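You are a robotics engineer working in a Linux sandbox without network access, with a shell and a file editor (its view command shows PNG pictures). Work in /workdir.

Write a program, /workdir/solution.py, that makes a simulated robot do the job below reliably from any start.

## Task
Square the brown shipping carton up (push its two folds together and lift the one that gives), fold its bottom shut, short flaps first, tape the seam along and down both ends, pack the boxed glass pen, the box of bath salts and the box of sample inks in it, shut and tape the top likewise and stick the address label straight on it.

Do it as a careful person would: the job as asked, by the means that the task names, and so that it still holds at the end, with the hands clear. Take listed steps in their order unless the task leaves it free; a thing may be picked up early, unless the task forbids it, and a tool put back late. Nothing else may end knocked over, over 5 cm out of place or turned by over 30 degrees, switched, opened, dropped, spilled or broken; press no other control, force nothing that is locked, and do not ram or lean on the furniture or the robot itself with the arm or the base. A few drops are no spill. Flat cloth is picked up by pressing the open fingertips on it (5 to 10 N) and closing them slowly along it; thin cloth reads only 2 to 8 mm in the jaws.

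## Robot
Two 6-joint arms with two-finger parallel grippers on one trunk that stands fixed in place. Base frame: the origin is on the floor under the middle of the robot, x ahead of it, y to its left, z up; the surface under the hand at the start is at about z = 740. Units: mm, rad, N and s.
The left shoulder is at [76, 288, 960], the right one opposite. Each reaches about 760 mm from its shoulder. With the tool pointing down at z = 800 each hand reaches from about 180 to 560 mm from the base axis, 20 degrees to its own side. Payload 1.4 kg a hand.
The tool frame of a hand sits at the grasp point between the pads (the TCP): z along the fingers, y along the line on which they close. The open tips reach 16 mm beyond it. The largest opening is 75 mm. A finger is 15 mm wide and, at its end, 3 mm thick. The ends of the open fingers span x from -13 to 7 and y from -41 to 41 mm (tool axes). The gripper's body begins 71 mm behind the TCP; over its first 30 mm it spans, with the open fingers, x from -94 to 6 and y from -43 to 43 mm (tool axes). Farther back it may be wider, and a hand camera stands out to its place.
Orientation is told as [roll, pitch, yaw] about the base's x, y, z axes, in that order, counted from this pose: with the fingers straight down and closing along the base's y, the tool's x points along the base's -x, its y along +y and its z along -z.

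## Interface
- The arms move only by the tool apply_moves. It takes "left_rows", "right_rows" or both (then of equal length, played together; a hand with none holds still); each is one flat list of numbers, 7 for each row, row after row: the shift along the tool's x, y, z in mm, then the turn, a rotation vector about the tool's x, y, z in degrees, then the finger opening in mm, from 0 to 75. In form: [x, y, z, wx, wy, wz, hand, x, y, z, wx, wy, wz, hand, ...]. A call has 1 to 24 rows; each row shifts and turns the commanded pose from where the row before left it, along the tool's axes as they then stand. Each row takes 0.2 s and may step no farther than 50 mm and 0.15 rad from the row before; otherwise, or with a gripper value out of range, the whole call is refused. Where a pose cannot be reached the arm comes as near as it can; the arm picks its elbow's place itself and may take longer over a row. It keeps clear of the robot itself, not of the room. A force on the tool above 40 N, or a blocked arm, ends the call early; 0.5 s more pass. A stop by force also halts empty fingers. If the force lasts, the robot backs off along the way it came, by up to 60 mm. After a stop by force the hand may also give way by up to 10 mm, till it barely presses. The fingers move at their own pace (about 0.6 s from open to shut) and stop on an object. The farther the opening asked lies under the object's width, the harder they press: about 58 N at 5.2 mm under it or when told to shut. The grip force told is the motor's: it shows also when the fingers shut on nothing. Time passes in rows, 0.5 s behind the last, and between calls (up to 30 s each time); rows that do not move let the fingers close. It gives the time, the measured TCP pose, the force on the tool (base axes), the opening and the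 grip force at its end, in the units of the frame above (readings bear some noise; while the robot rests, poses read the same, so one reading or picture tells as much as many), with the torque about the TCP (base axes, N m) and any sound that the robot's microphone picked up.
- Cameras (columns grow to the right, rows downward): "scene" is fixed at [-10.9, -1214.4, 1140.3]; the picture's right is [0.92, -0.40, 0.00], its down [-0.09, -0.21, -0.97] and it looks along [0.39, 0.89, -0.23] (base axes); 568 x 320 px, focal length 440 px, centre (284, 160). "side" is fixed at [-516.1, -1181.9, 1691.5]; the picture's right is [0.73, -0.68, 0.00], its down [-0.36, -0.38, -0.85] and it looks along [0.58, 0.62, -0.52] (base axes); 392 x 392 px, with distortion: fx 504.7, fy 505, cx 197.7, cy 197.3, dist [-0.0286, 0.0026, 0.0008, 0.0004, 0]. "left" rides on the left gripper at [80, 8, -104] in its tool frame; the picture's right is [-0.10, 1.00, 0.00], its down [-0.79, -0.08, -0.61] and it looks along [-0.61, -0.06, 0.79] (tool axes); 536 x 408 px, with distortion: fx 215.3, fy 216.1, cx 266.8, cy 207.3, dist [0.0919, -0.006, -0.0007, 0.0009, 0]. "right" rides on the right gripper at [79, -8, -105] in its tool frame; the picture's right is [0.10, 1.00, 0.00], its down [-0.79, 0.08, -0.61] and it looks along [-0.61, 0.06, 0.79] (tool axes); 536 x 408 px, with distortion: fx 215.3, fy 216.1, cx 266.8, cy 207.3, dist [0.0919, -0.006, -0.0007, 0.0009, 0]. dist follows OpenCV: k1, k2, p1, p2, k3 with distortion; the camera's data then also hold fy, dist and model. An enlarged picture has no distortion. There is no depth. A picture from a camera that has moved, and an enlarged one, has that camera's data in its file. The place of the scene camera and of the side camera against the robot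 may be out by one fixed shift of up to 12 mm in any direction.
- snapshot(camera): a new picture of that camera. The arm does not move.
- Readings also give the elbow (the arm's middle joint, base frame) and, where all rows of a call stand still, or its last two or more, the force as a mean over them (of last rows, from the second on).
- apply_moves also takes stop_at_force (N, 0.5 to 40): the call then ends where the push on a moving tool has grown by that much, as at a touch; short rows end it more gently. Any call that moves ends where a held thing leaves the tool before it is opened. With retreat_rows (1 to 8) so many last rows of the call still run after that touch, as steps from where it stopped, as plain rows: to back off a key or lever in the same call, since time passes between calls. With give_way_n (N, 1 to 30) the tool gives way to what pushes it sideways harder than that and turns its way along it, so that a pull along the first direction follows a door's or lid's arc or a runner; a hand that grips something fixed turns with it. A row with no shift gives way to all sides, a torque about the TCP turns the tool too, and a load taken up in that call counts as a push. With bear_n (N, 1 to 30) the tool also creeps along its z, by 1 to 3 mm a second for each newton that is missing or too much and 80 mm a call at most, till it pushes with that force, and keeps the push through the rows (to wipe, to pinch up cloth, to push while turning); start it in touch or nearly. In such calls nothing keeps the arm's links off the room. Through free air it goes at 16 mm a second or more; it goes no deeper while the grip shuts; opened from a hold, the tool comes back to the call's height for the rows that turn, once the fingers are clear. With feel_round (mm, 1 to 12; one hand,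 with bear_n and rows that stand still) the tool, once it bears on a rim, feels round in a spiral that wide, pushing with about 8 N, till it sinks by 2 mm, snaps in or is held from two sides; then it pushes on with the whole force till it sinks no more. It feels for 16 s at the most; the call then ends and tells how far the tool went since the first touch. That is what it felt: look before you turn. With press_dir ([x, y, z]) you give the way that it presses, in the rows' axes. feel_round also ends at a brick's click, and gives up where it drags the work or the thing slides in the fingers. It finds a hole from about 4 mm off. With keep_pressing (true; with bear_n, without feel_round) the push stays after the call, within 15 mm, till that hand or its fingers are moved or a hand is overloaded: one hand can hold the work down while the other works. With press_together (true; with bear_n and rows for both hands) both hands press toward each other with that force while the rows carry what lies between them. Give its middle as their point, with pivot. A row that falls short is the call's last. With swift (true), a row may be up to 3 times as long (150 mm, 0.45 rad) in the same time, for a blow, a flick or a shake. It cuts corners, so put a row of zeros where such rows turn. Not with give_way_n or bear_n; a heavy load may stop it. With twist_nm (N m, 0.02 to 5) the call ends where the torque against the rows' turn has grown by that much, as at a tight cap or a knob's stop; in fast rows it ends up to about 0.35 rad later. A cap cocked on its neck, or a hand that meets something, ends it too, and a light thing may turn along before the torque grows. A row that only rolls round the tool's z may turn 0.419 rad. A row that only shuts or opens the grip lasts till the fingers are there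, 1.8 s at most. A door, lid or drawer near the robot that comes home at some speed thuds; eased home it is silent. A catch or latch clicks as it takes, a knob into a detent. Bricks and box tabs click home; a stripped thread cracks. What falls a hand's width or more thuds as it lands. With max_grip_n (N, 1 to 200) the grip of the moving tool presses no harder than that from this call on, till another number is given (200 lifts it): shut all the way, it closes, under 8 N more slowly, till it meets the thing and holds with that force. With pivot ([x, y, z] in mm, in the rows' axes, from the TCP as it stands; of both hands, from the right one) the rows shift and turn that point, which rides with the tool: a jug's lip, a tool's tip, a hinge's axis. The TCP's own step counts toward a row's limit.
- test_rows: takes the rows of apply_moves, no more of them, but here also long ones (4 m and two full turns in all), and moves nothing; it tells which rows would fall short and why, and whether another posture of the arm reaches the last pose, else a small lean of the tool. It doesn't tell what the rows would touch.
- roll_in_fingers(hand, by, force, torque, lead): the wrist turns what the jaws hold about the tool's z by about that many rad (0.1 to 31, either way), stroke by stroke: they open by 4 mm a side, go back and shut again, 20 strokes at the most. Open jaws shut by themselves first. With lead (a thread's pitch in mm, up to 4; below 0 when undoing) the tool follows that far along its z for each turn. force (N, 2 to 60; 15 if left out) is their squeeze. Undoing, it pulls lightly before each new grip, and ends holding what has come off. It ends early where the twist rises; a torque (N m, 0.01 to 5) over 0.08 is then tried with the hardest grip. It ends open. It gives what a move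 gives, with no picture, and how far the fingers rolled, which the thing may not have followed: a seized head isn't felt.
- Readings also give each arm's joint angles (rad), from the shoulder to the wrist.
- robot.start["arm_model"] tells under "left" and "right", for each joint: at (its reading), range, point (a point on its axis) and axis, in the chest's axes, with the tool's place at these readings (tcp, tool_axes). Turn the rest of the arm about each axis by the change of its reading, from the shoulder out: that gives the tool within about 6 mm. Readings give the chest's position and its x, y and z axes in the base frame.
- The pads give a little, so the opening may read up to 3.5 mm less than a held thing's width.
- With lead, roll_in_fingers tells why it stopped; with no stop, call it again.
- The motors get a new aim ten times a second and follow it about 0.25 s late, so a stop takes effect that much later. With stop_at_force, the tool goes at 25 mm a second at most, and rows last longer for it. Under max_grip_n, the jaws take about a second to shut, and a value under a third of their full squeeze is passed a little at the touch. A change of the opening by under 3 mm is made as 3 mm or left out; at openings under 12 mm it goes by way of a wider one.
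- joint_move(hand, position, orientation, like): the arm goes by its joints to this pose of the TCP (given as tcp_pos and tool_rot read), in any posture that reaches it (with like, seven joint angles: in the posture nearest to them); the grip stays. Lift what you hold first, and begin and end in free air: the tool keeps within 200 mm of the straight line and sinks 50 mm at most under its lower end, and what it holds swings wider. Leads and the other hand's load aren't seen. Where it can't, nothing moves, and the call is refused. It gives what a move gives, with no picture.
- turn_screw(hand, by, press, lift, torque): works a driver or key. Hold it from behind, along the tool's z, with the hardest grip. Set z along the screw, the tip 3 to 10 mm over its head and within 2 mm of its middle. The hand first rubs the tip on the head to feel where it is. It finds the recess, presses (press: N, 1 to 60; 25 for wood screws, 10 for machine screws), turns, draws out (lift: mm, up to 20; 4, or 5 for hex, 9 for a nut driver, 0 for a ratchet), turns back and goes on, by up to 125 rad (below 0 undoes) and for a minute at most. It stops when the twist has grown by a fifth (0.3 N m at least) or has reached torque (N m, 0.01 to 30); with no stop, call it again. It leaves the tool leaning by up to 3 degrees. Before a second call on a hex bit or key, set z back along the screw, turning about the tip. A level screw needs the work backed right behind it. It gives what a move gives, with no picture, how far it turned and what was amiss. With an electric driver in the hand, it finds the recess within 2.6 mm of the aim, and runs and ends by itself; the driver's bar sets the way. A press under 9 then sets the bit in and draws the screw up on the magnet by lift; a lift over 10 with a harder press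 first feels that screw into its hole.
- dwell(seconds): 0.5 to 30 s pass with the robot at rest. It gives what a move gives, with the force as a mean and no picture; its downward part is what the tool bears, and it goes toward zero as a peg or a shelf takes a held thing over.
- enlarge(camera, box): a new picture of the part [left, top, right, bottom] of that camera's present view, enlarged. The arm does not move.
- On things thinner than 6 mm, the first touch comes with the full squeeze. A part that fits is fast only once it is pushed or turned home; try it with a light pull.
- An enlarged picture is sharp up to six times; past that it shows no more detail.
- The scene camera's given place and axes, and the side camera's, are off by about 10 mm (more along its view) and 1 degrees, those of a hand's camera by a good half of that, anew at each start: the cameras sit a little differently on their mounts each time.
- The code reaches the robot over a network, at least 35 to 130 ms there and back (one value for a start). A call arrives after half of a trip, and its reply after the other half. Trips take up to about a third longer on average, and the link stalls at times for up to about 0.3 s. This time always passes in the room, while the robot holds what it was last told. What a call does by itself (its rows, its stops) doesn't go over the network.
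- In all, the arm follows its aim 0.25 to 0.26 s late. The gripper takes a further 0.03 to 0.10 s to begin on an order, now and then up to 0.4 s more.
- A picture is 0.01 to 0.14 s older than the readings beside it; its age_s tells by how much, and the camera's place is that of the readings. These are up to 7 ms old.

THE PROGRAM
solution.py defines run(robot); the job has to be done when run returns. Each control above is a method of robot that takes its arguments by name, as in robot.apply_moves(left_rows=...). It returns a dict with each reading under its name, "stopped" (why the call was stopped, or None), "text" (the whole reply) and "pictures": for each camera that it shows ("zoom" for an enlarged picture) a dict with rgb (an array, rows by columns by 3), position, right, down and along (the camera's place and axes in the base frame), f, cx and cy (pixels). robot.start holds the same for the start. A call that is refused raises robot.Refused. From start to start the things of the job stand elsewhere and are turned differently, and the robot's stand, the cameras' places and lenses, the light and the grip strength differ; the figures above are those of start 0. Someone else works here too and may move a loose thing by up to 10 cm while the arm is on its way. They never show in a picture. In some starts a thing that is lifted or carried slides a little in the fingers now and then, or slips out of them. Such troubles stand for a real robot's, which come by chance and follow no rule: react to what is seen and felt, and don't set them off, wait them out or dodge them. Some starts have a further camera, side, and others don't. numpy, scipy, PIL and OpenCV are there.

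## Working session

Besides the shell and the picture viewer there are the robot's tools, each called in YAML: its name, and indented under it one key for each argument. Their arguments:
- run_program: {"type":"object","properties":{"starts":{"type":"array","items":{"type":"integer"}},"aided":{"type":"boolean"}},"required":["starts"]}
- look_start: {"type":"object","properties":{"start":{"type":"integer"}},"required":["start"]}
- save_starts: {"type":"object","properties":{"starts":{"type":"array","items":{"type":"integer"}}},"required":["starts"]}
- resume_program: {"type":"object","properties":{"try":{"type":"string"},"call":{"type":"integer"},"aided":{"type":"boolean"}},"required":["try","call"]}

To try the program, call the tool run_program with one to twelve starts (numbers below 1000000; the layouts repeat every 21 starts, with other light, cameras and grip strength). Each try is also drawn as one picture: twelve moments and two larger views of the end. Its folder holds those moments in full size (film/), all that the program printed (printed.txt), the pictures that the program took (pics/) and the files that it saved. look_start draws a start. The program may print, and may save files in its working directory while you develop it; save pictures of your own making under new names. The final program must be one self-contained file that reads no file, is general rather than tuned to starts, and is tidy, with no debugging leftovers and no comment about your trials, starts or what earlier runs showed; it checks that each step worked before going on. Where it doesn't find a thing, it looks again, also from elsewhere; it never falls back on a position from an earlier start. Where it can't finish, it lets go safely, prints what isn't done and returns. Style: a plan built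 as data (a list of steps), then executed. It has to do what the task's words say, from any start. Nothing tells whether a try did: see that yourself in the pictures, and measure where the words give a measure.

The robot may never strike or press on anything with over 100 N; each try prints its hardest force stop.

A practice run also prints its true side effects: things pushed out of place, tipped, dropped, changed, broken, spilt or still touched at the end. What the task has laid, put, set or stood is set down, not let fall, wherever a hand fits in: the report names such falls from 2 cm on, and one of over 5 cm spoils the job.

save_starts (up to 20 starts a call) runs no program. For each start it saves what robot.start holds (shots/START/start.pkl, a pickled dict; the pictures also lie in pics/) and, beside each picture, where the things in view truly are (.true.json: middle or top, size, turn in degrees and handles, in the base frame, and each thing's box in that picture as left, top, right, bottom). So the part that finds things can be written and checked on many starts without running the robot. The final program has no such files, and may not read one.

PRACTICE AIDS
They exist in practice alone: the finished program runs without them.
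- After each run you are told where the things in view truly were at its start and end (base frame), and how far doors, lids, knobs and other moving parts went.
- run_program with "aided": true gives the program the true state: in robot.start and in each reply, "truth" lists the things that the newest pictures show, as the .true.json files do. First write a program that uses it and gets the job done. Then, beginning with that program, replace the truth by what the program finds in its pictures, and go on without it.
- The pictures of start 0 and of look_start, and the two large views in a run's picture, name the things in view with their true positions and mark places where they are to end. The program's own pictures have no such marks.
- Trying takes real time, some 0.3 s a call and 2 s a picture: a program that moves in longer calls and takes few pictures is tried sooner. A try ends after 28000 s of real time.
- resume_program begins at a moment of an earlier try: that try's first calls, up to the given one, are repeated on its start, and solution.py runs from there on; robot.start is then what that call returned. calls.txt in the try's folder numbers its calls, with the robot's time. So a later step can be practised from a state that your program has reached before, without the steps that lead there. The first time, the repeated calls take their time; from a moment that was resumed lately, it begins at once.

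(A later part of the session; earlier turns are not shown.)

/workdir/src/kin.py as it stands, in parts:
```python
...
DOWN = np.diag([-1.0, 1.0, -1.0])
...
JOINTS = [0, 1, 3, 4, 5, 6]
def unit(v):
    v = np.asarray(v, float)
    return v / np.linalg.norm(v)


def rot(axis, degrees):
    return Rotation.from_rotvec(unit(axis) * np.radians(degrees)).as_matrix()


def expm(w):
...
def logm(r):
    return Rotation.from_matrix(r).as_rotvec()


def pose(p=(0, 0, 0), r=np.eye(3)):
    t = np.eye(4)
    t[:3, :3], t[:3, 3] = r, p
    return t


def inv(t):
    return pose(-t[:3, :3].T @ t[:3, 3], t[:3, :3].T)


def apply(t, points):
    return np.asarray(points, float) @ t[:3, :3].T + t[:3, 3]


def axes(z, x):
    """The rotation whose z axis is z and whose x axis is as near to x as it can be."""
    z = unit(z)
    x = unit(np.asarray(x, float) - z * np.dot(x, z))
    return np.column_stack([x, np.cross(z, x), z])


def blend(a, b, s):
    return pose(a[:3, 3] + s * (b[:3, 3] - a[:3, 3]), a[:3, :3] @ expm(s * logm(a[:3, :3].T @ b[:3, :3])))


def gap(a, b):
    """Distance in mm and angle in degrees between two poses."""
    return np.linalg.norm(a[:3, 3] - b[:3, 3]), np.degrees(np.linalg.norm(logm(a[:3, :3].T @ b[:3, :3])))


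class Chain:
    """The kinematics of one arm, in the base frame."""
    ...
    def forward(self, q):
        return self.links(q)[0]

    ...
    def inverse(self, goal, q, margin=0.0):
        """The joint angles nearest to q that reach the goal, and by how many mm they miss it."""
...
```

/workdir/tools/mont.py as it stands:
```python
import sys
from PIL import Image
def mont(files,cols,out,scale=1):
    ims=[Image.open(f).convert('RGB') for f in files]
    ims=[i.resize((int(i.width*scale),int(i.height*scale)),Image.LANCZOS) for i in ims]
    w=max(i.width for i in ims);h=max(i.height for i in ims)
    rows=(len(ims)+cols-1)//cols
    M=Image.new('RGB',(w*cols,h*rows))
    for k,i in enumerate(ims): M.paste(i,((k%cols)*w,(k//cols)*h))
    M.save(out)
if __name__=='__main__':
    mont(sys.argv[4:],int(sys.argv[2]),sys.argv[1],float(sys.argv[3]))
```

```bash
cd /workdir
cat > exp/base1.py <<'E'
import json, pickle, os, time
from PIL import Image
np.set_printoptions(suppress=True, linewidth=200, precision=2)
HANDS=('left','right')
def tool_pose(r, h):
    return pose(r[h+'_tcp_pos'], Rotation.from_euler('xyz', r[h+'_tool_rot']).as_matrix() @ DOWN)
class Bot:
    def __init__(s, robot):
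        s.robot=robot; s.r=robot.start; s.n=0
        chest=pose(s.r['chest position'],np.array(s.r['chest axes']).T)
        s.chain={h:Chain(s.r['arm_model'][h],chest) for h in HANDS}
        s.cmd={h:tool_pose(s.r,h) for h in HANDS}
        s.q={h:s.chain[h].inverse(s.cmd[h],s.chain[h].q0)[0] for h in HANDS}
        s.grip={h:75.0 for h in HANDS}
        s.log=[]; s.truth={}
        s.see(s.r)
    def see(s,r):
        for t in r.get('truth') or []: s.truth[t['name'].replace('brown shipping carton','c').strip()]=dict(t,n=s.n)
    def call(s,name,**kw):
        r=getattr(s.robot,name)(**kw); s.n+=1
        s.see(r)
        if 'left_tcp_pos' in r: s.r={k:v for k,v in r.items() if k!='pictures'}
        s.log.append(dict(n=s.n,name=name,cmd={h:s.cmd[h].copy() for h in HANDS},qc=dict(s.q),r={k:v for k,v in s.r.items() if k not in('pictures','text')},truth=r.get('truth'),pics=r.get('pictures',{})))
        return r
    def at(s,h): return tool_pose(s.r,h)
    def joints(s,h): return np.array(s.r[h+'_joint angles'])[JOINTS]
    def play(s, paths, grips=None, quiet=False, **kw):
        n=max(len(p) for p in paths.values())
        for k0 in range(0,n,24):
            args={}
            for h,p in paths.items():
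                rows=[]
                for k in range(k0,min(n,k0+24)):
                    t=p[min(k,len(p)-1)]; d=inv(s.cmd[h])@t; s.cmd[h]=t
                    s.q[h],miss=s.chain[h].inverse(t,s.q[h])
                    if miss>1: print('  !!miss',h,k,round(miss,1),s.q[h])
                    rows+=[*d[:3,3],*np.degrees(logm(d[:3,:3])),s.grip[h]]
                args[h+'_rows']=[float(v) for v in rows]
            r=s.call('apply_moves',**args,**kw)
            extra=[l for l in r['text'].split('\n') if not l.startswith(('time','left_','right_','chest','left joints','right joints'))]
            if extra: print('   >>',extra)
            if r['stopped'] or any('out of reach' in l for l in extra):
                for h in paths:
                    s.cmd[h]=s.at(h); s.q[h]=s.chain[h].inverse(s.cmd[h],s.joints(h))[0]
                break
        if not quiet:
          for h in paths:
            m=s.at(h)
            print(s.n,h[0],s.cmd[h][:3,3].round(0),'err',(m[:3,3]-s.cmd[h][:3,3]).round(1),np.degrees(logm(m[:3,:3]@s.cmd[h][:3,:3].T)).round(1),'F',s.r[h+'_contact_force'],'g',s.r[h+'_grip_width'],s.r['stopped'] or '')
        return r
    def go(s, step=40, ang=7, n=1, **kw):
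        goals={h:kw.pop(h) for h in HANDS if h in kw}
        for h,g in goals.items():
            d,a=gap(s.cmd[h],g); n=max(n,int(np.ceil(d/step)),int(np.ceil(a/ang)))
        return s.play({h:[blend(s.cmd[h],g,(k+1)/n) for k in range(n)] for h,g in goals.items()},**kw)
    def jgo(s, **kw):
        goals={h:kw.pop(h) for h in HANDS if h in kw}
        paths={}
        for h,g in goals.items():
            q,miss=s.chain[h].inverse(g,s.q[h],0.02) if g.ndim==2 else (g,0)
            if miss>1: print('  !!jmiss',h,round(miss,1),q)
            n=1
            while True:
                p=[s.chain[h].forward(s.q[h]+(q-s.q[h])*k/n) for k in range(n+1)]
                if all(d<45 and a<8 for d,a in map(gap,p,p[1:])): break
                n+=1
            paths[h]=p[1:]
        return s.play(paths,**kw)
    def fingers(s,n=4,**kw):
        g={h:kw.pop(h) for h in HANDS if h in kw}
        s.grip.update(g)
        return s.play({h:[s.cmd[h]]*n for h in g},**kw)
    def snap(s,c):
        return s.call('snapshot',camera=c)['pictures'][c]
    def zoom(s,c,box):
        return s.call('enlarge',camera=c,box=[int(v) for v in box])['pictures']['zoom']
    def save(s): pickle.dump(s.log,open('log.pkl','wb'))
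def look_at(eye,target,spin=0,h='right',ref=None):
    """tool pose that puts the hand camera at eye looking at target"""
    along=unit(np.array(target,float)-eye)
    base=np.array([60,-300 if h=='right' else 300,0.])
    fw=unit((np.array(eye)-base)*[1,1,0]) if ref is None else ref
    down=unit(fw+Z*0.6-along*np.dot(fw+Z*0.6,along))
    R=np.column_stack([np.cross(down,along),down,along])@rot(Z,spin)
    return pose(eye,R)@inv(MOUNT[h])
MOUNT={'left':pose([80,8,-104],axes([-0.61,-0.06,0.79],[-0.1,1,0])),'right':pose([79,-8,-105],axes([-0.61,0.06,0.79],[0.1,1,0]))}
E
cat > exp/e2.py <<'E'
def run(robot):
    b=Bot(robot)
    rng=np.random.default_rng(1)
    c=b.truth['c inside']; a=np.radians(c['yaw']); ex=np.array([np.cos(a),np.sin(a),0]); ey=np.cross(Z,ex)
    mid=np.array(c['top'])+50*ey+75*ex; mid[2]=745
    park={'left':pose([330,330,1000],DOWN),'right':pose([250,-520,980],rot(Z,-40)@DOWN)}
    for h,o in (('right','left'),('left','right')):
        b.jgo(**{o:park[o]})
        k=0
        while k<16:
            eye=np.array([rng.uniform(200,520),mid[1]+rng.uniform(-200,150)+(150 if h=='left' else 0),rng.uniform(980,1180)])
            t=look_at(eye,mid+rng.normal(0,25,3)+[60,0,0],rng.uniform(-90,90),h)
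            q,miss=b.chain[h].inverse(t,b.chain[h].q0,0.05)
            body=apply(t,[[0,0,16],[-94,40,-70],[-94,-40,-70]])
            if miss>1 or body[:,2].min()<880 or body[:,0].max()>600: continue
            b.jgo(**{h:q}); b.snap(h); k+=1
        if h=='right':
            g=np.array(b.truth['red tape gun']['centre'])
            b.jgo(right=pose(g+[0,0,110],DOWN)); b.snap('right'); b.zoom('right',[130,20,400,230])
            b.jgo(right=pose(g+[70,20,65],rot(Y,-10)@DOWN)); b.snap('right'); b.zoom('right',[130,20,400,230])
            b.go(right=pose(g+[0,0,200],DOWN))
    b.save()
E
cat src/kin.py exp/base1.py exp/e2.py > solution.py
```

```text
(no output)
```

run_program:
  starts: [8]
  aided: true

```text
start 8: the program ran to its end; ended at 98 s after 73 calls; force stops 0; side effects: none; picture: runs/004_start8/film.png
truly, at the start (base frame, mm): brown shipping carton middle [441.0, -200.0, 742.0], turned -69.0 degrees; boxed glass pen middle [366.0, 121.0, 756.0], turned -86.0 degrees; brown shipping carton inside top [395.0, -218.0, 818.0], turned -69.0 degrees; box of bath salts middle [471.0, 168.0, 760.0], turned 174.0 degrees; box of sample inks middle [463.0, 37.0, 762.0], turned 16.0 degrees; address label middle [606.0, 124.0, 815.0], turned -71.0 degrees; brown shipping carton left bottom flap middle [343.0, -195.0, 748.0], turned to 0.0 degrees (shut 90.0, open 0.0); brown shipping carton front bottom flap middle [353.0, -234.0, 742.0], turned to 0.0 degrees (shut 90.0, open 0.0); brown shipping carton left wall middle [427.0, -163.0, 748.0], turned to 2.0 degrees (shut 90.0, open 0.0); brown shipping carton back bottom flap middle [407.0, -374.0, 751.0], turned to 0.0 degrees (shut 90.0, open 0.0); brown shipping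 carton back wall middle [494.0, -340.0, 751.0], turned to 178.0 degrees (shut 90.0, open 0.0); brown shipping carton right bottom flap middle [425.0, -410.0, 744.0], turned to -0.0 degrees (shut 90.0, open 0.0); brown shipping carton left top flap middle [511.0, -131.0, 748.0], turned to 0.0 degrees (shut 90.0, open 0.0); brown shipping carton front top flap middle [529.0, -167.0, 742.0], turned to 0.0 degrees (shut 90.0, open 0.0); brown shipping carton back top flap middle [582.0, -307.0, 751.0], turned to 0.0 degrees (shut 90.0, open 0.0); red tape gun middle [509.0, -514.0, 769.0], turned 3.0 degrees
truly, at the end (base frame, mm): brown shipping carton middle [441.0, -200.0, 742.0], turned -69.0 degrees; boxed glass pen middle [366.0, 121.0, 756.0], turned -86.0 degrees; brown shipping carton inside top [395.0, -218.0, 818.0], turned -69.0 degrees; box of bath salts middle [471.0, 168.0, 760.0], turned 174.0 degrees; box of sample inks middle [463.0, 37.0, 762.0], turned 16.0 degrees; address label middle [606.0, 124.0, 815.0], turned -71.0 degrees; brown shipping carton left wall middle [427.0, -163.0, 748.0], turned to 2.0 degrees (shut 90.0, open 0.0); brown shipping carton left top flap middle [511.0, -131.0, 748.0], turned to 0.0 degrees (shut 90.0, open 0.0); brown shipping carton left bottom flap middle [343.0, -195.0, 748.0], turned to 0.0 degrees (shut 90.0, open 0.0); brown shipping carton front top flap middle [529.0, -167.0, 742.0], turned to 0.0 degrees (shut 90.0, open 0.0); brown shipping carton front bottom flap middle [353.0, -234.0, 742.0], turned to 0.0 degrees (shut 90.0, open 0.0); brown shipping carton right bottom flap middle [425.0, -410.0, 744.0], turned to -0.0 degrees (shut 90.0, open 0.0); brown shipping carton back bottom flap middle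 [407.0, -374.0, 751.0], turned to 0.0 degrees (shut 90.0, open 0.0); label feeder middle [631.0, 132.0, 777.0], turned -71.0 degrees; red tape gun middle [509.0, -514.0, 769.0], turned 3.0 degrees; brown shipping carton back wall middle [494.0, -340.0, 751.0], turned to 178.0 degrees (shut 90.0, open 0.0)
truly, parts that move: brown shipping carton left bottom flap turns from 90 (shut) to 0 (open) degrees: 0 at the start, 0 to 0 on the way, 0 at the end; brown shipping carton front bottom flap turns from 90 (shut) to 0 (open) degrees: 0 at the start, 0 to 0 on the way, 0 at the end; brown shipping carton left wall turns from 90 (shut) to 0 (open) degrees: 2 at the start, 2 to 2 on the way, 2 at the end; brown shipping carton back bottom flap turns from 90 (shut) to 0 (open) degrees: 0 at the start, 0 to 0 on the way, 0 at the end; brown shipping carton back wall turns from 90 (shut) to 0 (open) degrees: 178 at the start, 178 to 178 on the way, 178 at the end; brown shipping carton right bottom flap turns from 90 (shut) to 0 (open) degrees: -0 at the start, -0 to -0 on the way, -0 at the end; brown shipping carton left top flap turns from 90 (shut) to 0 (open) degrees: 0 at the start, 0 to 0 on the way, 0 at the end; brown shipping carton front top flap turns from 90 (shut) to 0 (open) degrees: 0 at the start, 0 to 0 on the way, 0 at the end
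 F [4.3, 2.6, 2.3] g 75.0 
30 r [ 340. -301.  972.] err [-0.3  3.2 -5.3] [ 0.3  1.  -0.2] F [0.0, 0.5, -2.5] g 75.0 
32 r [ 395. -288.  963.] err [-3.8  1.  -1. ] [-0.7 -0.   0.4] F [-6.0, 3.1, -1.5] g 75.0 
  !!jmiss right 23.6 [-0.41  1.28  0.22  1.52  1.57 -0.41]
34 r [ 515. -517.  871.] err [0.3 2.2 4.2] [ 0.3 -0.5  0. ] F [-5.0, 3.2, -0.3] g 75.0 
  !!jmiss right 32.1 [-0.35  1.25  0.45  1.26  1.51 -0.34]
37 r [ 549. -483.  827.] err [-1.8 -3.7  1.4] [-0.6  0.3  0.3] F [-5.9, 2.4, 0.8] g 75.0 
  !!miss right 0 11.0 [-0.36  1.19  0.43  1.38  1.52 -0.36]
  !!miss right 1 35.1 [-0.38  1.13  0.43  1.4   1.54 -0.38]
  !!miss right 2 58.8 [-0.39  1.06  0.43  1.4   1.55 -0.39]
  !!miss right 3 81.5 [-0.41  1.    0.43  1.4   1.57 -0.41]
   >> ["right hand out of reach, approached as far as the arm can: row 1 (row 1: the arm can't take that pose from this posture; short by 25.0 mm and 0.035 rad)"]
40 r [ 545. -487.  839.] err [0. 0. 0.] [0. 0. 0.] F [-6.2, 3.0, -0.2] g 75.0 
41 r [ 250. -520.  980.] err [ 3.5 -1.6 -2.2] [ 0.5 -0.4  0.1] F [4.3, -4.8, 1.9] g 75.0 
42 l [338. -76. 946.] err [-4.5  2.5  1.2] [-0.   0.5 -0.3] F [1.0, 1.3, 0.5] g 75.0 
44 l [399. -96. 973.] err [-3.2 -0.5  2.8] [-1.   0.4 -0.2] F [-6.3, 10.5, -4.3] g 75.0 
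46 l [ 321. -111.  963.] err [-1.6 -0.5 -6.5] [ 1.   0.2 -0.3] F [-4.3, 5.1, -3.1] g 75.0 
48 l [ 315. -143.  971.] err [ 0.2 -0.1  0.2] [-0.7  0.3  0.3] F [-0.3, -7.9, 0.7] g 75.0 
50 l [ 343.  -82. 1027.] err [-0.4 -1.   5.3] [-0.9 -0.7  0. ] F [1.0, -8.6, 2.2] g 75.0 
52 l [ 368.  -41. 1075.] err [ 0.2 -2.  -5.9] [ 0.7  0.1 -0.4] F [1.6, -1.4, 0.1] g 75.0 
54 l [320. -58. 957.] err [ 1.3  1.4 -3.7] [ 0.2  0.3 -0.4] F [6.9, -1.8, -0.9] g 75.0 
56 l [367. -90. 972.] err [0.4 1.6 3.2] [-0.7  0.1  0.3] F [-8.7, 6.8, -2.8] g 75.0 
58 l [ 347.  -60. 1018.] err [ -0.1  -0.1 -11.1] [0.8 1.1 0.4] F [-1.0, 1.9, -3.1] g 75.0 
60 l [ 373. -118.  959.] err [-1.6  1.9  2.3] [ 0.2 -0.5 -0.6] F [-5.5, 4.5, -0.2] g 75.0 
62 l [293. -95. 959.] err [ 0.1 -1.3 -7.6] [ 0.6  0.6 -0. ] F [0.2, -6.7, -1.0] g 75.0 
64 l [336. -83. 951.] err [-0.6  0.7  2.4] [ 0.  -0.7 -0.5] F [-4.0, 2.3, -0.4] g 75.0 
66 l [ 368. -117. 1022.] err [-1.4  1.5  2.6] [-0.6  0.7  0.1] F [-0.1, 1.8, -1.7] g 75.0 
68 l [ 439. -142.  907.] err [-2.9  2.8  5.9] [ 0.4 -0.5 -0.4] F [1.3, -1.7, 1.0] g 75.0 
70 l [ 353. -120.  947.] err [-0.3 -1.1 -8.1] [ 1.   0.2 -0.2] F [8.3, -6.0, 0.2] g 75.0 
72 l [420. -53. 943.] err [0.2 0.7 2.3] [-0.8  0.   0.5] F [-2.2, 2.9, -0.4] g 75.0
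```

```bash
cd /workdir; ls runs/004_start8/pics | grep png | tr '\n' ' '; python3 tools/mont.py /tmp/m.png 2 1.4 $(ls runs/004_start8/pics/03[5-9]*.png runs/004_start8/pics/040*.png 2>/dev/null| head -4)
```

```text
000_left.png 000_right.png 000_scene.png 000_side.png 003_right.png 005_right.png 008_right.png 010_right.png 013_right.png 015_right.png 017_right.png 019_right.png 022_right.png 025_right.png 027_right.png 030_right.png 032_right.png 034_right.png 037_right.png 039_right.png 042_right.png 043_zoom.png 045_right.png 046_zoom.png 051_left.png 053_left.png 055_left.png 058_left.png 060_left.png 063_left.png 065_left.png 067_left.png 070_left.png 072_left.png 075_left.png 077_left.png 080_left.png 082_left.png 085_left.png 087_left.png 
```

View /tmp/m.png

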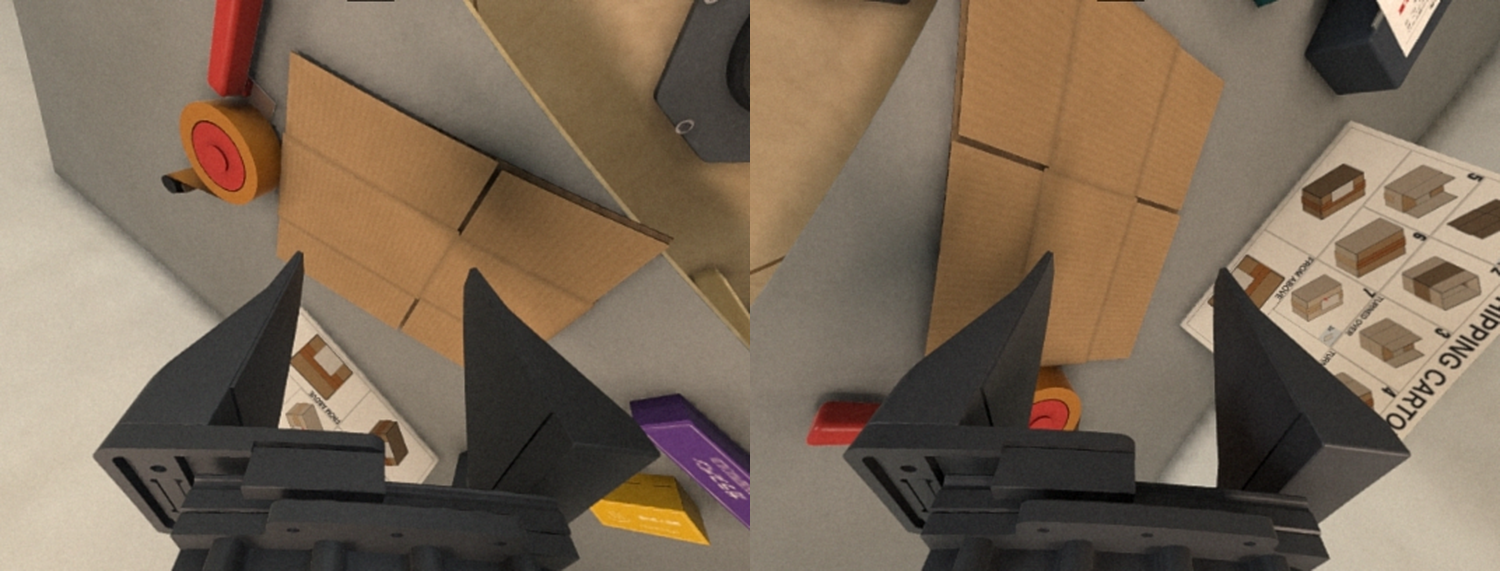

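```bash
cd /workdir; python3 tools/mont.py /tmp/m.png 2 1.4 runs/004_start8/pics/04{2,3,5,6}*.png
```

```text
(no output)
```

View /tmp/m.png

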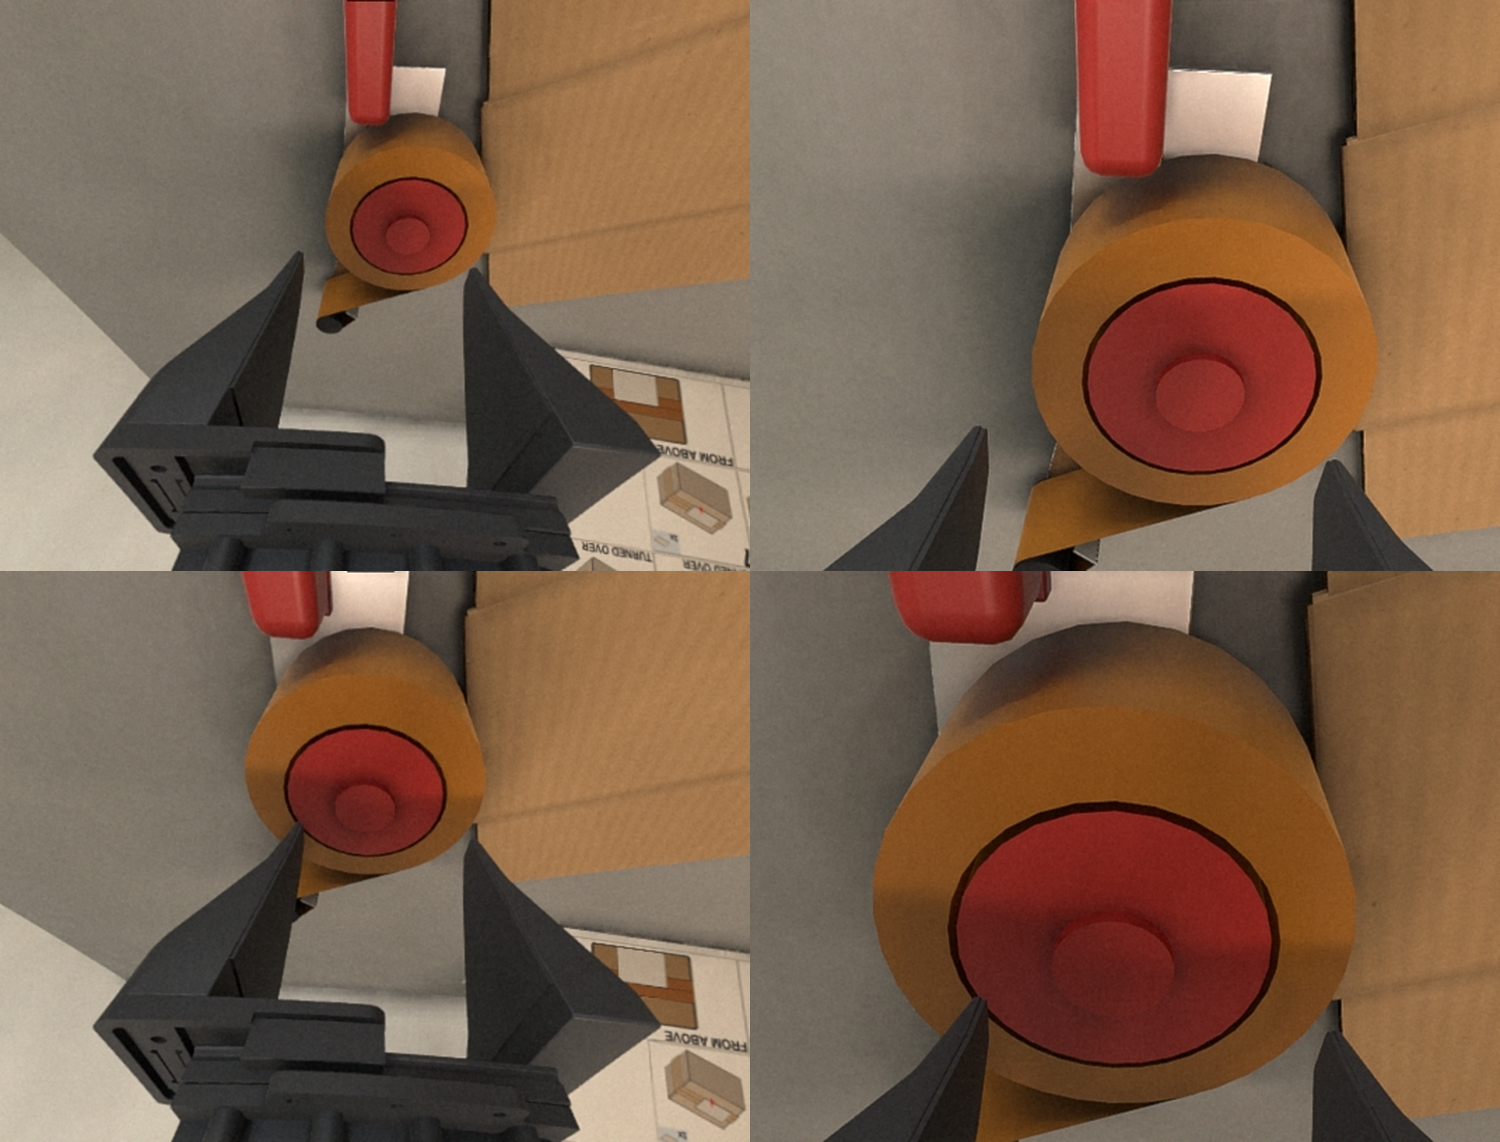

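```bash
cd /workdir; cat > src/cam.py <<'E'
import cv2
from scipy.optimize import least_squares
from scipy.ndimage import map_coordinates, gaussian_filter1d


class Picture:
    """One picture with its lens. Points are given in the camera's frame: x right, y down, z ahead."""

    def __init__(self, data):
        self.rgb = np.asarray(data["rgb"], np.float32)
        self.height, self.width = self.rgb.shape[:2]
        self.focal = np.array([data["f"], data.get("fy", data["f"])])
        self.centre = np.array([data["cx"], data["cy"]]) - PIXEL_ORIGIN
        self.dist = np.array(data.get("dist", np.zeros(5)), float)
        self.read = pose(data["position"], axes(data["along"], data["right"]))

    def project(self, points):
        points = np.atleast_2d(points)
        xy = points[:, :2] / np.maximum(points[:, 2:], 1.0)
        xy *= np.minimum(1, 2.2 / np.maximum(np.linalg.norm(xy, axis=1, keepdims=True), 1e-9))
        x, y = xy.T
        k1, k2, p1, p2, k3 = self.dist
        r2 = x * x + y * y
        radial = 1 + r2 * (k1 + r2 * (k2 + r2 * k3))
        bent = np.column_stack([x * radial + 2 * p1 * x * y + p2 * (r2 + 2 * x * x),
                                y * radial + p1 * (r2 + 2 * y * y) + 2 * p2 * x * y])
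        return bent * self.focal + self.centre

    def rays(self, pixels):
        matrix = np.array([[self.focal[0], 0, self.centre[0]], [0, self.focal[1], self.centre[1]], [0, 0, 1]])
        stop = (cv2.TERM_CRITERIA_COUNT, 20, 0)
        xy = cv2.undistortPointsIter(np.asarray(pixels, float).reshape(-1, 1, 2), matrix, self.dist, None, None, stop)
        return np.column_stack([xy.reshape(-1, 2), np.ones(len(xy))])

    def inside(self, pixels, border=2):
        return ((pixels >= border) & (pixels <= [self.width - 1 - border, self.height - 1 - border])).all(axis=-1)


PIXEL_ORIGIN = 0.5


def sample(image, pixels):
    return map_coordinates(image, [pixels[..., 1], pixels[..., 0]], order=1, mode="nearest")
E
cat > tools/calib1.py <<'E'
import pickle,sys
for f in ['src/kin.py','src/cam.py','exp/base1.py']: exec(open('/workdir/'+f).read())
def flat_edges(d):
    # segments ordered so that the carton lies to their left (seen from above)
    xl,xr,slot0,slot1,yl,ys,hl,hs=d
    zt=lambda x: 745.3+(x+115)/150*5.5+1.7 if x<35 else 752.5
    P=lambda x,y:[x,y,zt(x)]
    return np.array([[P(xl,-ys),P(slot0,-ys)],[P(slot1,-yl),P(xr,-yl)],[P(xr,-yl),P(xr,-hl)],[P(xr,hl),P(xr,yl)],[P(xr,yl),P(slot1,yl)],[P(slot0,ys),P(xl,ys)],[P(xl,ys),P(xl,hs)],[P(xl,-hs),P(xl,-ys)],
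      [P(slot0,-ys),P(slot0,-hl)],[P(slot1,-hl),P(slot1,-yl)],[P(slot0,hl),P(slot0,ys)],[P(slot1,yl),P(slot1,hl)]])
D0=np.array([-112,262,32,38,131,128,55.5,52.])
GM=np.zeros((408,536),np.uint8); cv2.fillPoly(GM,[np.array([[55,325],[208,170],[228,178],[210,295],[322,300],[322,185],[345,180],[482,325],[420,408],[110,408]])],1)
def measure(pic,cam,feat,segs,search,use):
    out=[]
    for i in use:
        a,b=segs[i]; n=int(np.linalg.norm(b-a)/5); s=np.linspace(0.08,0.92,n)
        P=a+s[:,None]*(b-a); C=inv(cam)
        u=pic.project(apply(C,P)); t=pic.project(apply(C,P+unit(b-a)))-u; t/=np.linalg.norm(t,axis=1,keepdims=True)
        nrm=np.column_stack([-t[:,1],t[:,0]])
        o=np.arange(-search,search+.01,0.5)
        px=u[:,None]+o[None,:,None]*nrm[:,None]
        prof=sum(sample(feat,px+k*t[:,None]) for k in(-1,0,1))/3
        g=-gaussian_filter1d(prof,1.5,axis=1,order=1)*2
        for k in range(n):
            j=np.argmax(g[k,1:-1])+1
            if g[k,j]<8: continue
            dd=0.5*(g[k,j-1]-g[k,j+1])/(g[k,j-1]-2*g[k,j]+g[k,j+1]-1e-9)
            m=u[k]+(o[j]+0.5*np.clip(dd,-1,1))*nrm[k]
            if not pic.inside(m,4) or not pic.inside(u[k]) or GM[int(m[1]),int(m[0])]: continue
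            out.append((i,s[k],*m,*nrm[k]))
    return np.array(out)
def res(pic,cam,segs,M):
    i=M[:,0].astype(int); P=segs[i,0]+M[:,1:2]*(segs[i,1]-segs[i,0])
    return ((pic.project(apply(inv(cam),P))-M[:,2:4])*M[:,4:6]).sum(1)
def twist(v): return pose(v[:3],expm(np.radians(v[3:])))
if __name__=='__main__':
  log=pickle.load(open(sys.argv[1]+'/log.pkl','rb'))
  th={t['name']:t for l in log for t in (l['truth'] or [])}
  c=th['brown shipping carton']; bk=th['brown shipping carton back wall']
  C=pose([*c['centre'][:2],0],rot(Z,c['yaw']))
  views=[];tiles=[]
  for l in log:
    for h,p in l['pics'].items():
        if h not in HANDS: continue
        pic=Picture(p); feat=pic.rgb[...,0]-pic.rgb[...,2]; cam0=inv(C)@pic.read; cam=cam0; segs=flat_edges(D0)
        for search,use,fs in ((30,range(8),4),(15,range(8),2),(8,range(8),1),(3,range(12),.5),(2,range(12),.4)):
            M=measure(pic,cam,feat,segs,search,use)
            sol=least_squares(lambda v:np.r_[res(pic,cam0@twist(v),segs,M),v/[10,10,10,3,3,3]],np.zeros(6) if search==30 else sol.x,loss='cauchy',f_scale=fs)
            cam=cam0@twist(sol.x)
        r=res(pic,cam,segs,M); 
        tcp_read=tool_pose(l['r'],h); tcp=C@cam@inv(inv(tcp_read)@pic.read)
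        print(l['n'],h[0],len(M),len(set(M[:,0])),np.median(abs(r)).round(2),'cam',sol.x.round(1),'tcp',(tcp[:3,3]-tcp_read[:3,3]).round(1),np.degrees(logm(tcp[:3,:3]@tcp_read[:3,:3].T)).round(1))
        views.append(dict(l=l,h=h,M=M,cam=cam,pic={k:v for k,v in p.items()},C=C))
        im=cv2.resize(p['rgb'],None,fx=1,fy=1).copy()
        for a,b in segs:
            for cc,col in((cam0,(255,0,0)),(cam,(0,255,0))):
                cv2.polylines(im,[pic.project(apply(inv(cc),np.linspace(a,b,8))).round().astype(np.int32)],False,col)
        tiles.append(im)
  pickle.dump(views,open(sys.argv[1]+'/views.pkl','wb'))
  t=tiles[:3]+tiles[-3:]
  Image.fromarray(np.vstack([np.hstack(t[:3]),np.hstack(t[3:])])).save('/tmp/m.png')
E
python3 tools/calib1.py runs/004_start8
```

```text
3 r 208 11 0.16 cam [-5.4  1.   4.   0.2  0.8  1.6] tcp [-0.4 -4.4 -3.1] [ 1.3 -0.9 -0.9]
5 r 205 10 0.1 cam [-7.9  2.4  1.8 -0.9  1.2  0.3] tcp [ 0.6 -6.7 -2.3] [ 0.3 -1.4 -0.2]
7 r 219 11 0.17 cam [-10.6   5.    1.3   1.    1.8   1.2] tcp [-5.1 -4.7 -1.5] [ 1.7 -1.7 -0.2]
9 r 236 11 0.14 cam [-3.3  0.1  4.7 -0.7  0.8  1.1] tcp [ 2.2 -2.7 -3.9] [ 0.6 -1.1 -0.9]
11 r 155 10 0.09 cam [ 2.2 -3.8  5.  -1.5 -1.8  1.2] tcp [ 4.1  0.  -3.3] [ 1.8 -1.8 -0.7]
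13 r 203 11 0.18 cam [-1.  -4.5  3.9 -2.  -0.5  0.9] tcp [ 3.9 -1.4 -1.5] [ 1.3 -1.9 -0.1]
15 r 187 10 0.11 cam [ 2.  -4.4  5.7 -1.3 -0.6  2.1] tcp [ 2.8 -0.6 -5.2] [ 1.7 -1.4 -1.2]
17 r 213 11 0.11 cam [-8.1 -4.3  4.3 -2.2 -0.7 -0.8] tcp [ 6.2 -7.9 -3.3] [-0.3 -2.4 -0.2]
19 r 207 11 0.11 cam [-11.1   2.8  -0.4  -0.6   2.    0.4] tcp [-3.1 -6.8 -1.9] [ 0.7 -2.  -0. ]
21 r 190 11 0.24 cam [ 2.4 -2.1  7.8 -1.1 -2.   1.3] tcp [ 4.9  0.5 -6.3] [ 1.2 -2.1 -1. ]
23 r 206 11 0.15 cam [ 5.1 -4.2  9.9 -1.2 -1.3  2.3] tcp [ 2.1 -3.  -9.5] [ 1.8 -1.9 -1.3]
25 r 144 11 0.19 cam [-11.3  -2.3   3.1  -0.8   2.4   0.4] tcp [-4.3 -1.1 -4.8] [ 0.1 -2.5 -0.5]
27 r 180 10 0.08 cam [-10.5  -4.6   6.1  -2.5   0.2   0.3] tcp [ 3.7 -8.3 -7.5] [ 0.2 -2.3 -0.9]
29 r 214 12 0.1 cam [-2.1 -1.7  1.8 -0.2  0.3  2. ] tcp [ 0.4 -1.9 -1.7] [ 1.8 -0.7 -0.9]
31 r 212 11 0.18 cam [ 0.6 -5.3  4.3 -2.2 -1.   0.9] tcp [ 3.7 -0.8 -2.6] [ 1.5 -2.1 -0.2]
33 r 202 9 0.09 cam [-2.6  4.2  0.3 -0.3  0.8  0.2] tcp [ 1.6 -4.5  1.3] [ 0.3 -0.8 -0. ]
35 r 44 2 0.07 cam [-12.3   1.    0.4  -0.7  -0.1   0. ] tcp [  3.3 -12.1   2.3] [ 0.  -0.8 -0. ]
38 r 30 2 0.07 cam [-12.    0.4   0.4  -0.2  -0.2  -0.1] tcp [  2.2 -12.2   0.8] [-0.2 -0.2 -0.1]
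43 l 217 11 0.11 cam [ 2.5 -1.5  9.4 -1.  -0.2 -1.2] tcp [ 7.7 -4.8 -3.4] [-1.5  0.3  0.1]
45 l 187 10 0.09 cam [-5.3  3.3  9.6 -1.   0.6 -0.7] tcp [ -0.7 -10.6  -5.2] [-1.4 -0.1  0.2]
47 l 164 11 0.11 cam [ 3.8  0.4 10.1 -0.8 -0.4 -0.7] tcp [ 8.  -4.7 -5.5] [-1.1 -0.   0.3]
49 l 129 10 0.14 cam [-15.3  73.9 -17.5   5.4   2.4   3. ] tcp [-55.1 -33.1  -9.7] [ 2.5 -5.9  1.6]
51 l 182 11 0.09 cam [-3.5  5.   9.2 -0.7  1.  -1.1] tcp [-0.2 -8.5 -7.6] [-1.6  0.1  0.3]
53 l 235 11 0.08 cam [ 7.4  0.4  8.4 -0.4 -0.7 -0.2] tcp [  2.3   0.1 -10.1] [-0.5 -0.5  0.4]
55 l 134 7 0.23 cam [ 40.9 -77.4  52.7  -9.8  -4.1  11.6] tcp [-24.5 -47.1 -61.5] [  5.6 -14.6   0.4]
57 l 235 12 0.1 cam [ 5.   2.3  9.1 -0.7 -0.2 -0.7] tcp [ 8.8 -0.8 -6.5] [-0.7 -0.3  0.7]
59 l 197 11 0.09 cam [-4.5  1.  11.5 -0.9  0.7 -1. ] tcp [ 1.4 -8.8 -8.4] [-1.4 -0.   0.5]
61 l 228 12 0.13 cam [ 3.9  2.1  9.6 -0.5 -0.4 -0.5] tcp [ 8.4 -1.5 -6.3] [-0.7 -0.2  0.3]
63 l 236 12 0.1 cam [-4.6  2.7  9.1 -0.7  0.8 -0.9] tcp [ 0.2 -6.2 -8.4] [-1.3  0.5 -0. ]
65 l 214 11 0.08 cam [ 4.1 -0.2  9.5 -0.9 -0.5 -0.5] tcp [ 7.3 -3.7 -5.9] [-1.  -0.3  0.3]
67 l 226 11 0.11 cam [-4.2  5.2 10.5 -0.6  0.9 -0.9] tcp [-1.8 -7.5 -9.8] [-1.4  0.2  0.4]
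69 l 178 11 0.18 cam [-3.3  3.7  8.5 -0.8  0.4 -0.5] tcp [-0.5 -9.8 -3.5] [-1.1  0.1 -0. ]
71 l 213 10 0.1 cam [ 5.7  4.1  7.5  0.2 -0.4 -0.3] tcp [ 6.2  1.5 -7.1] [-0.6  0.  -0.1]
73 l 170 9 0.06 cam [-4.4  2.3  8.7 -0.8  0.9 -0.8] tcp [ 0.3 -8.7 -4.8] [-1.3 -0.2  0.6]
```

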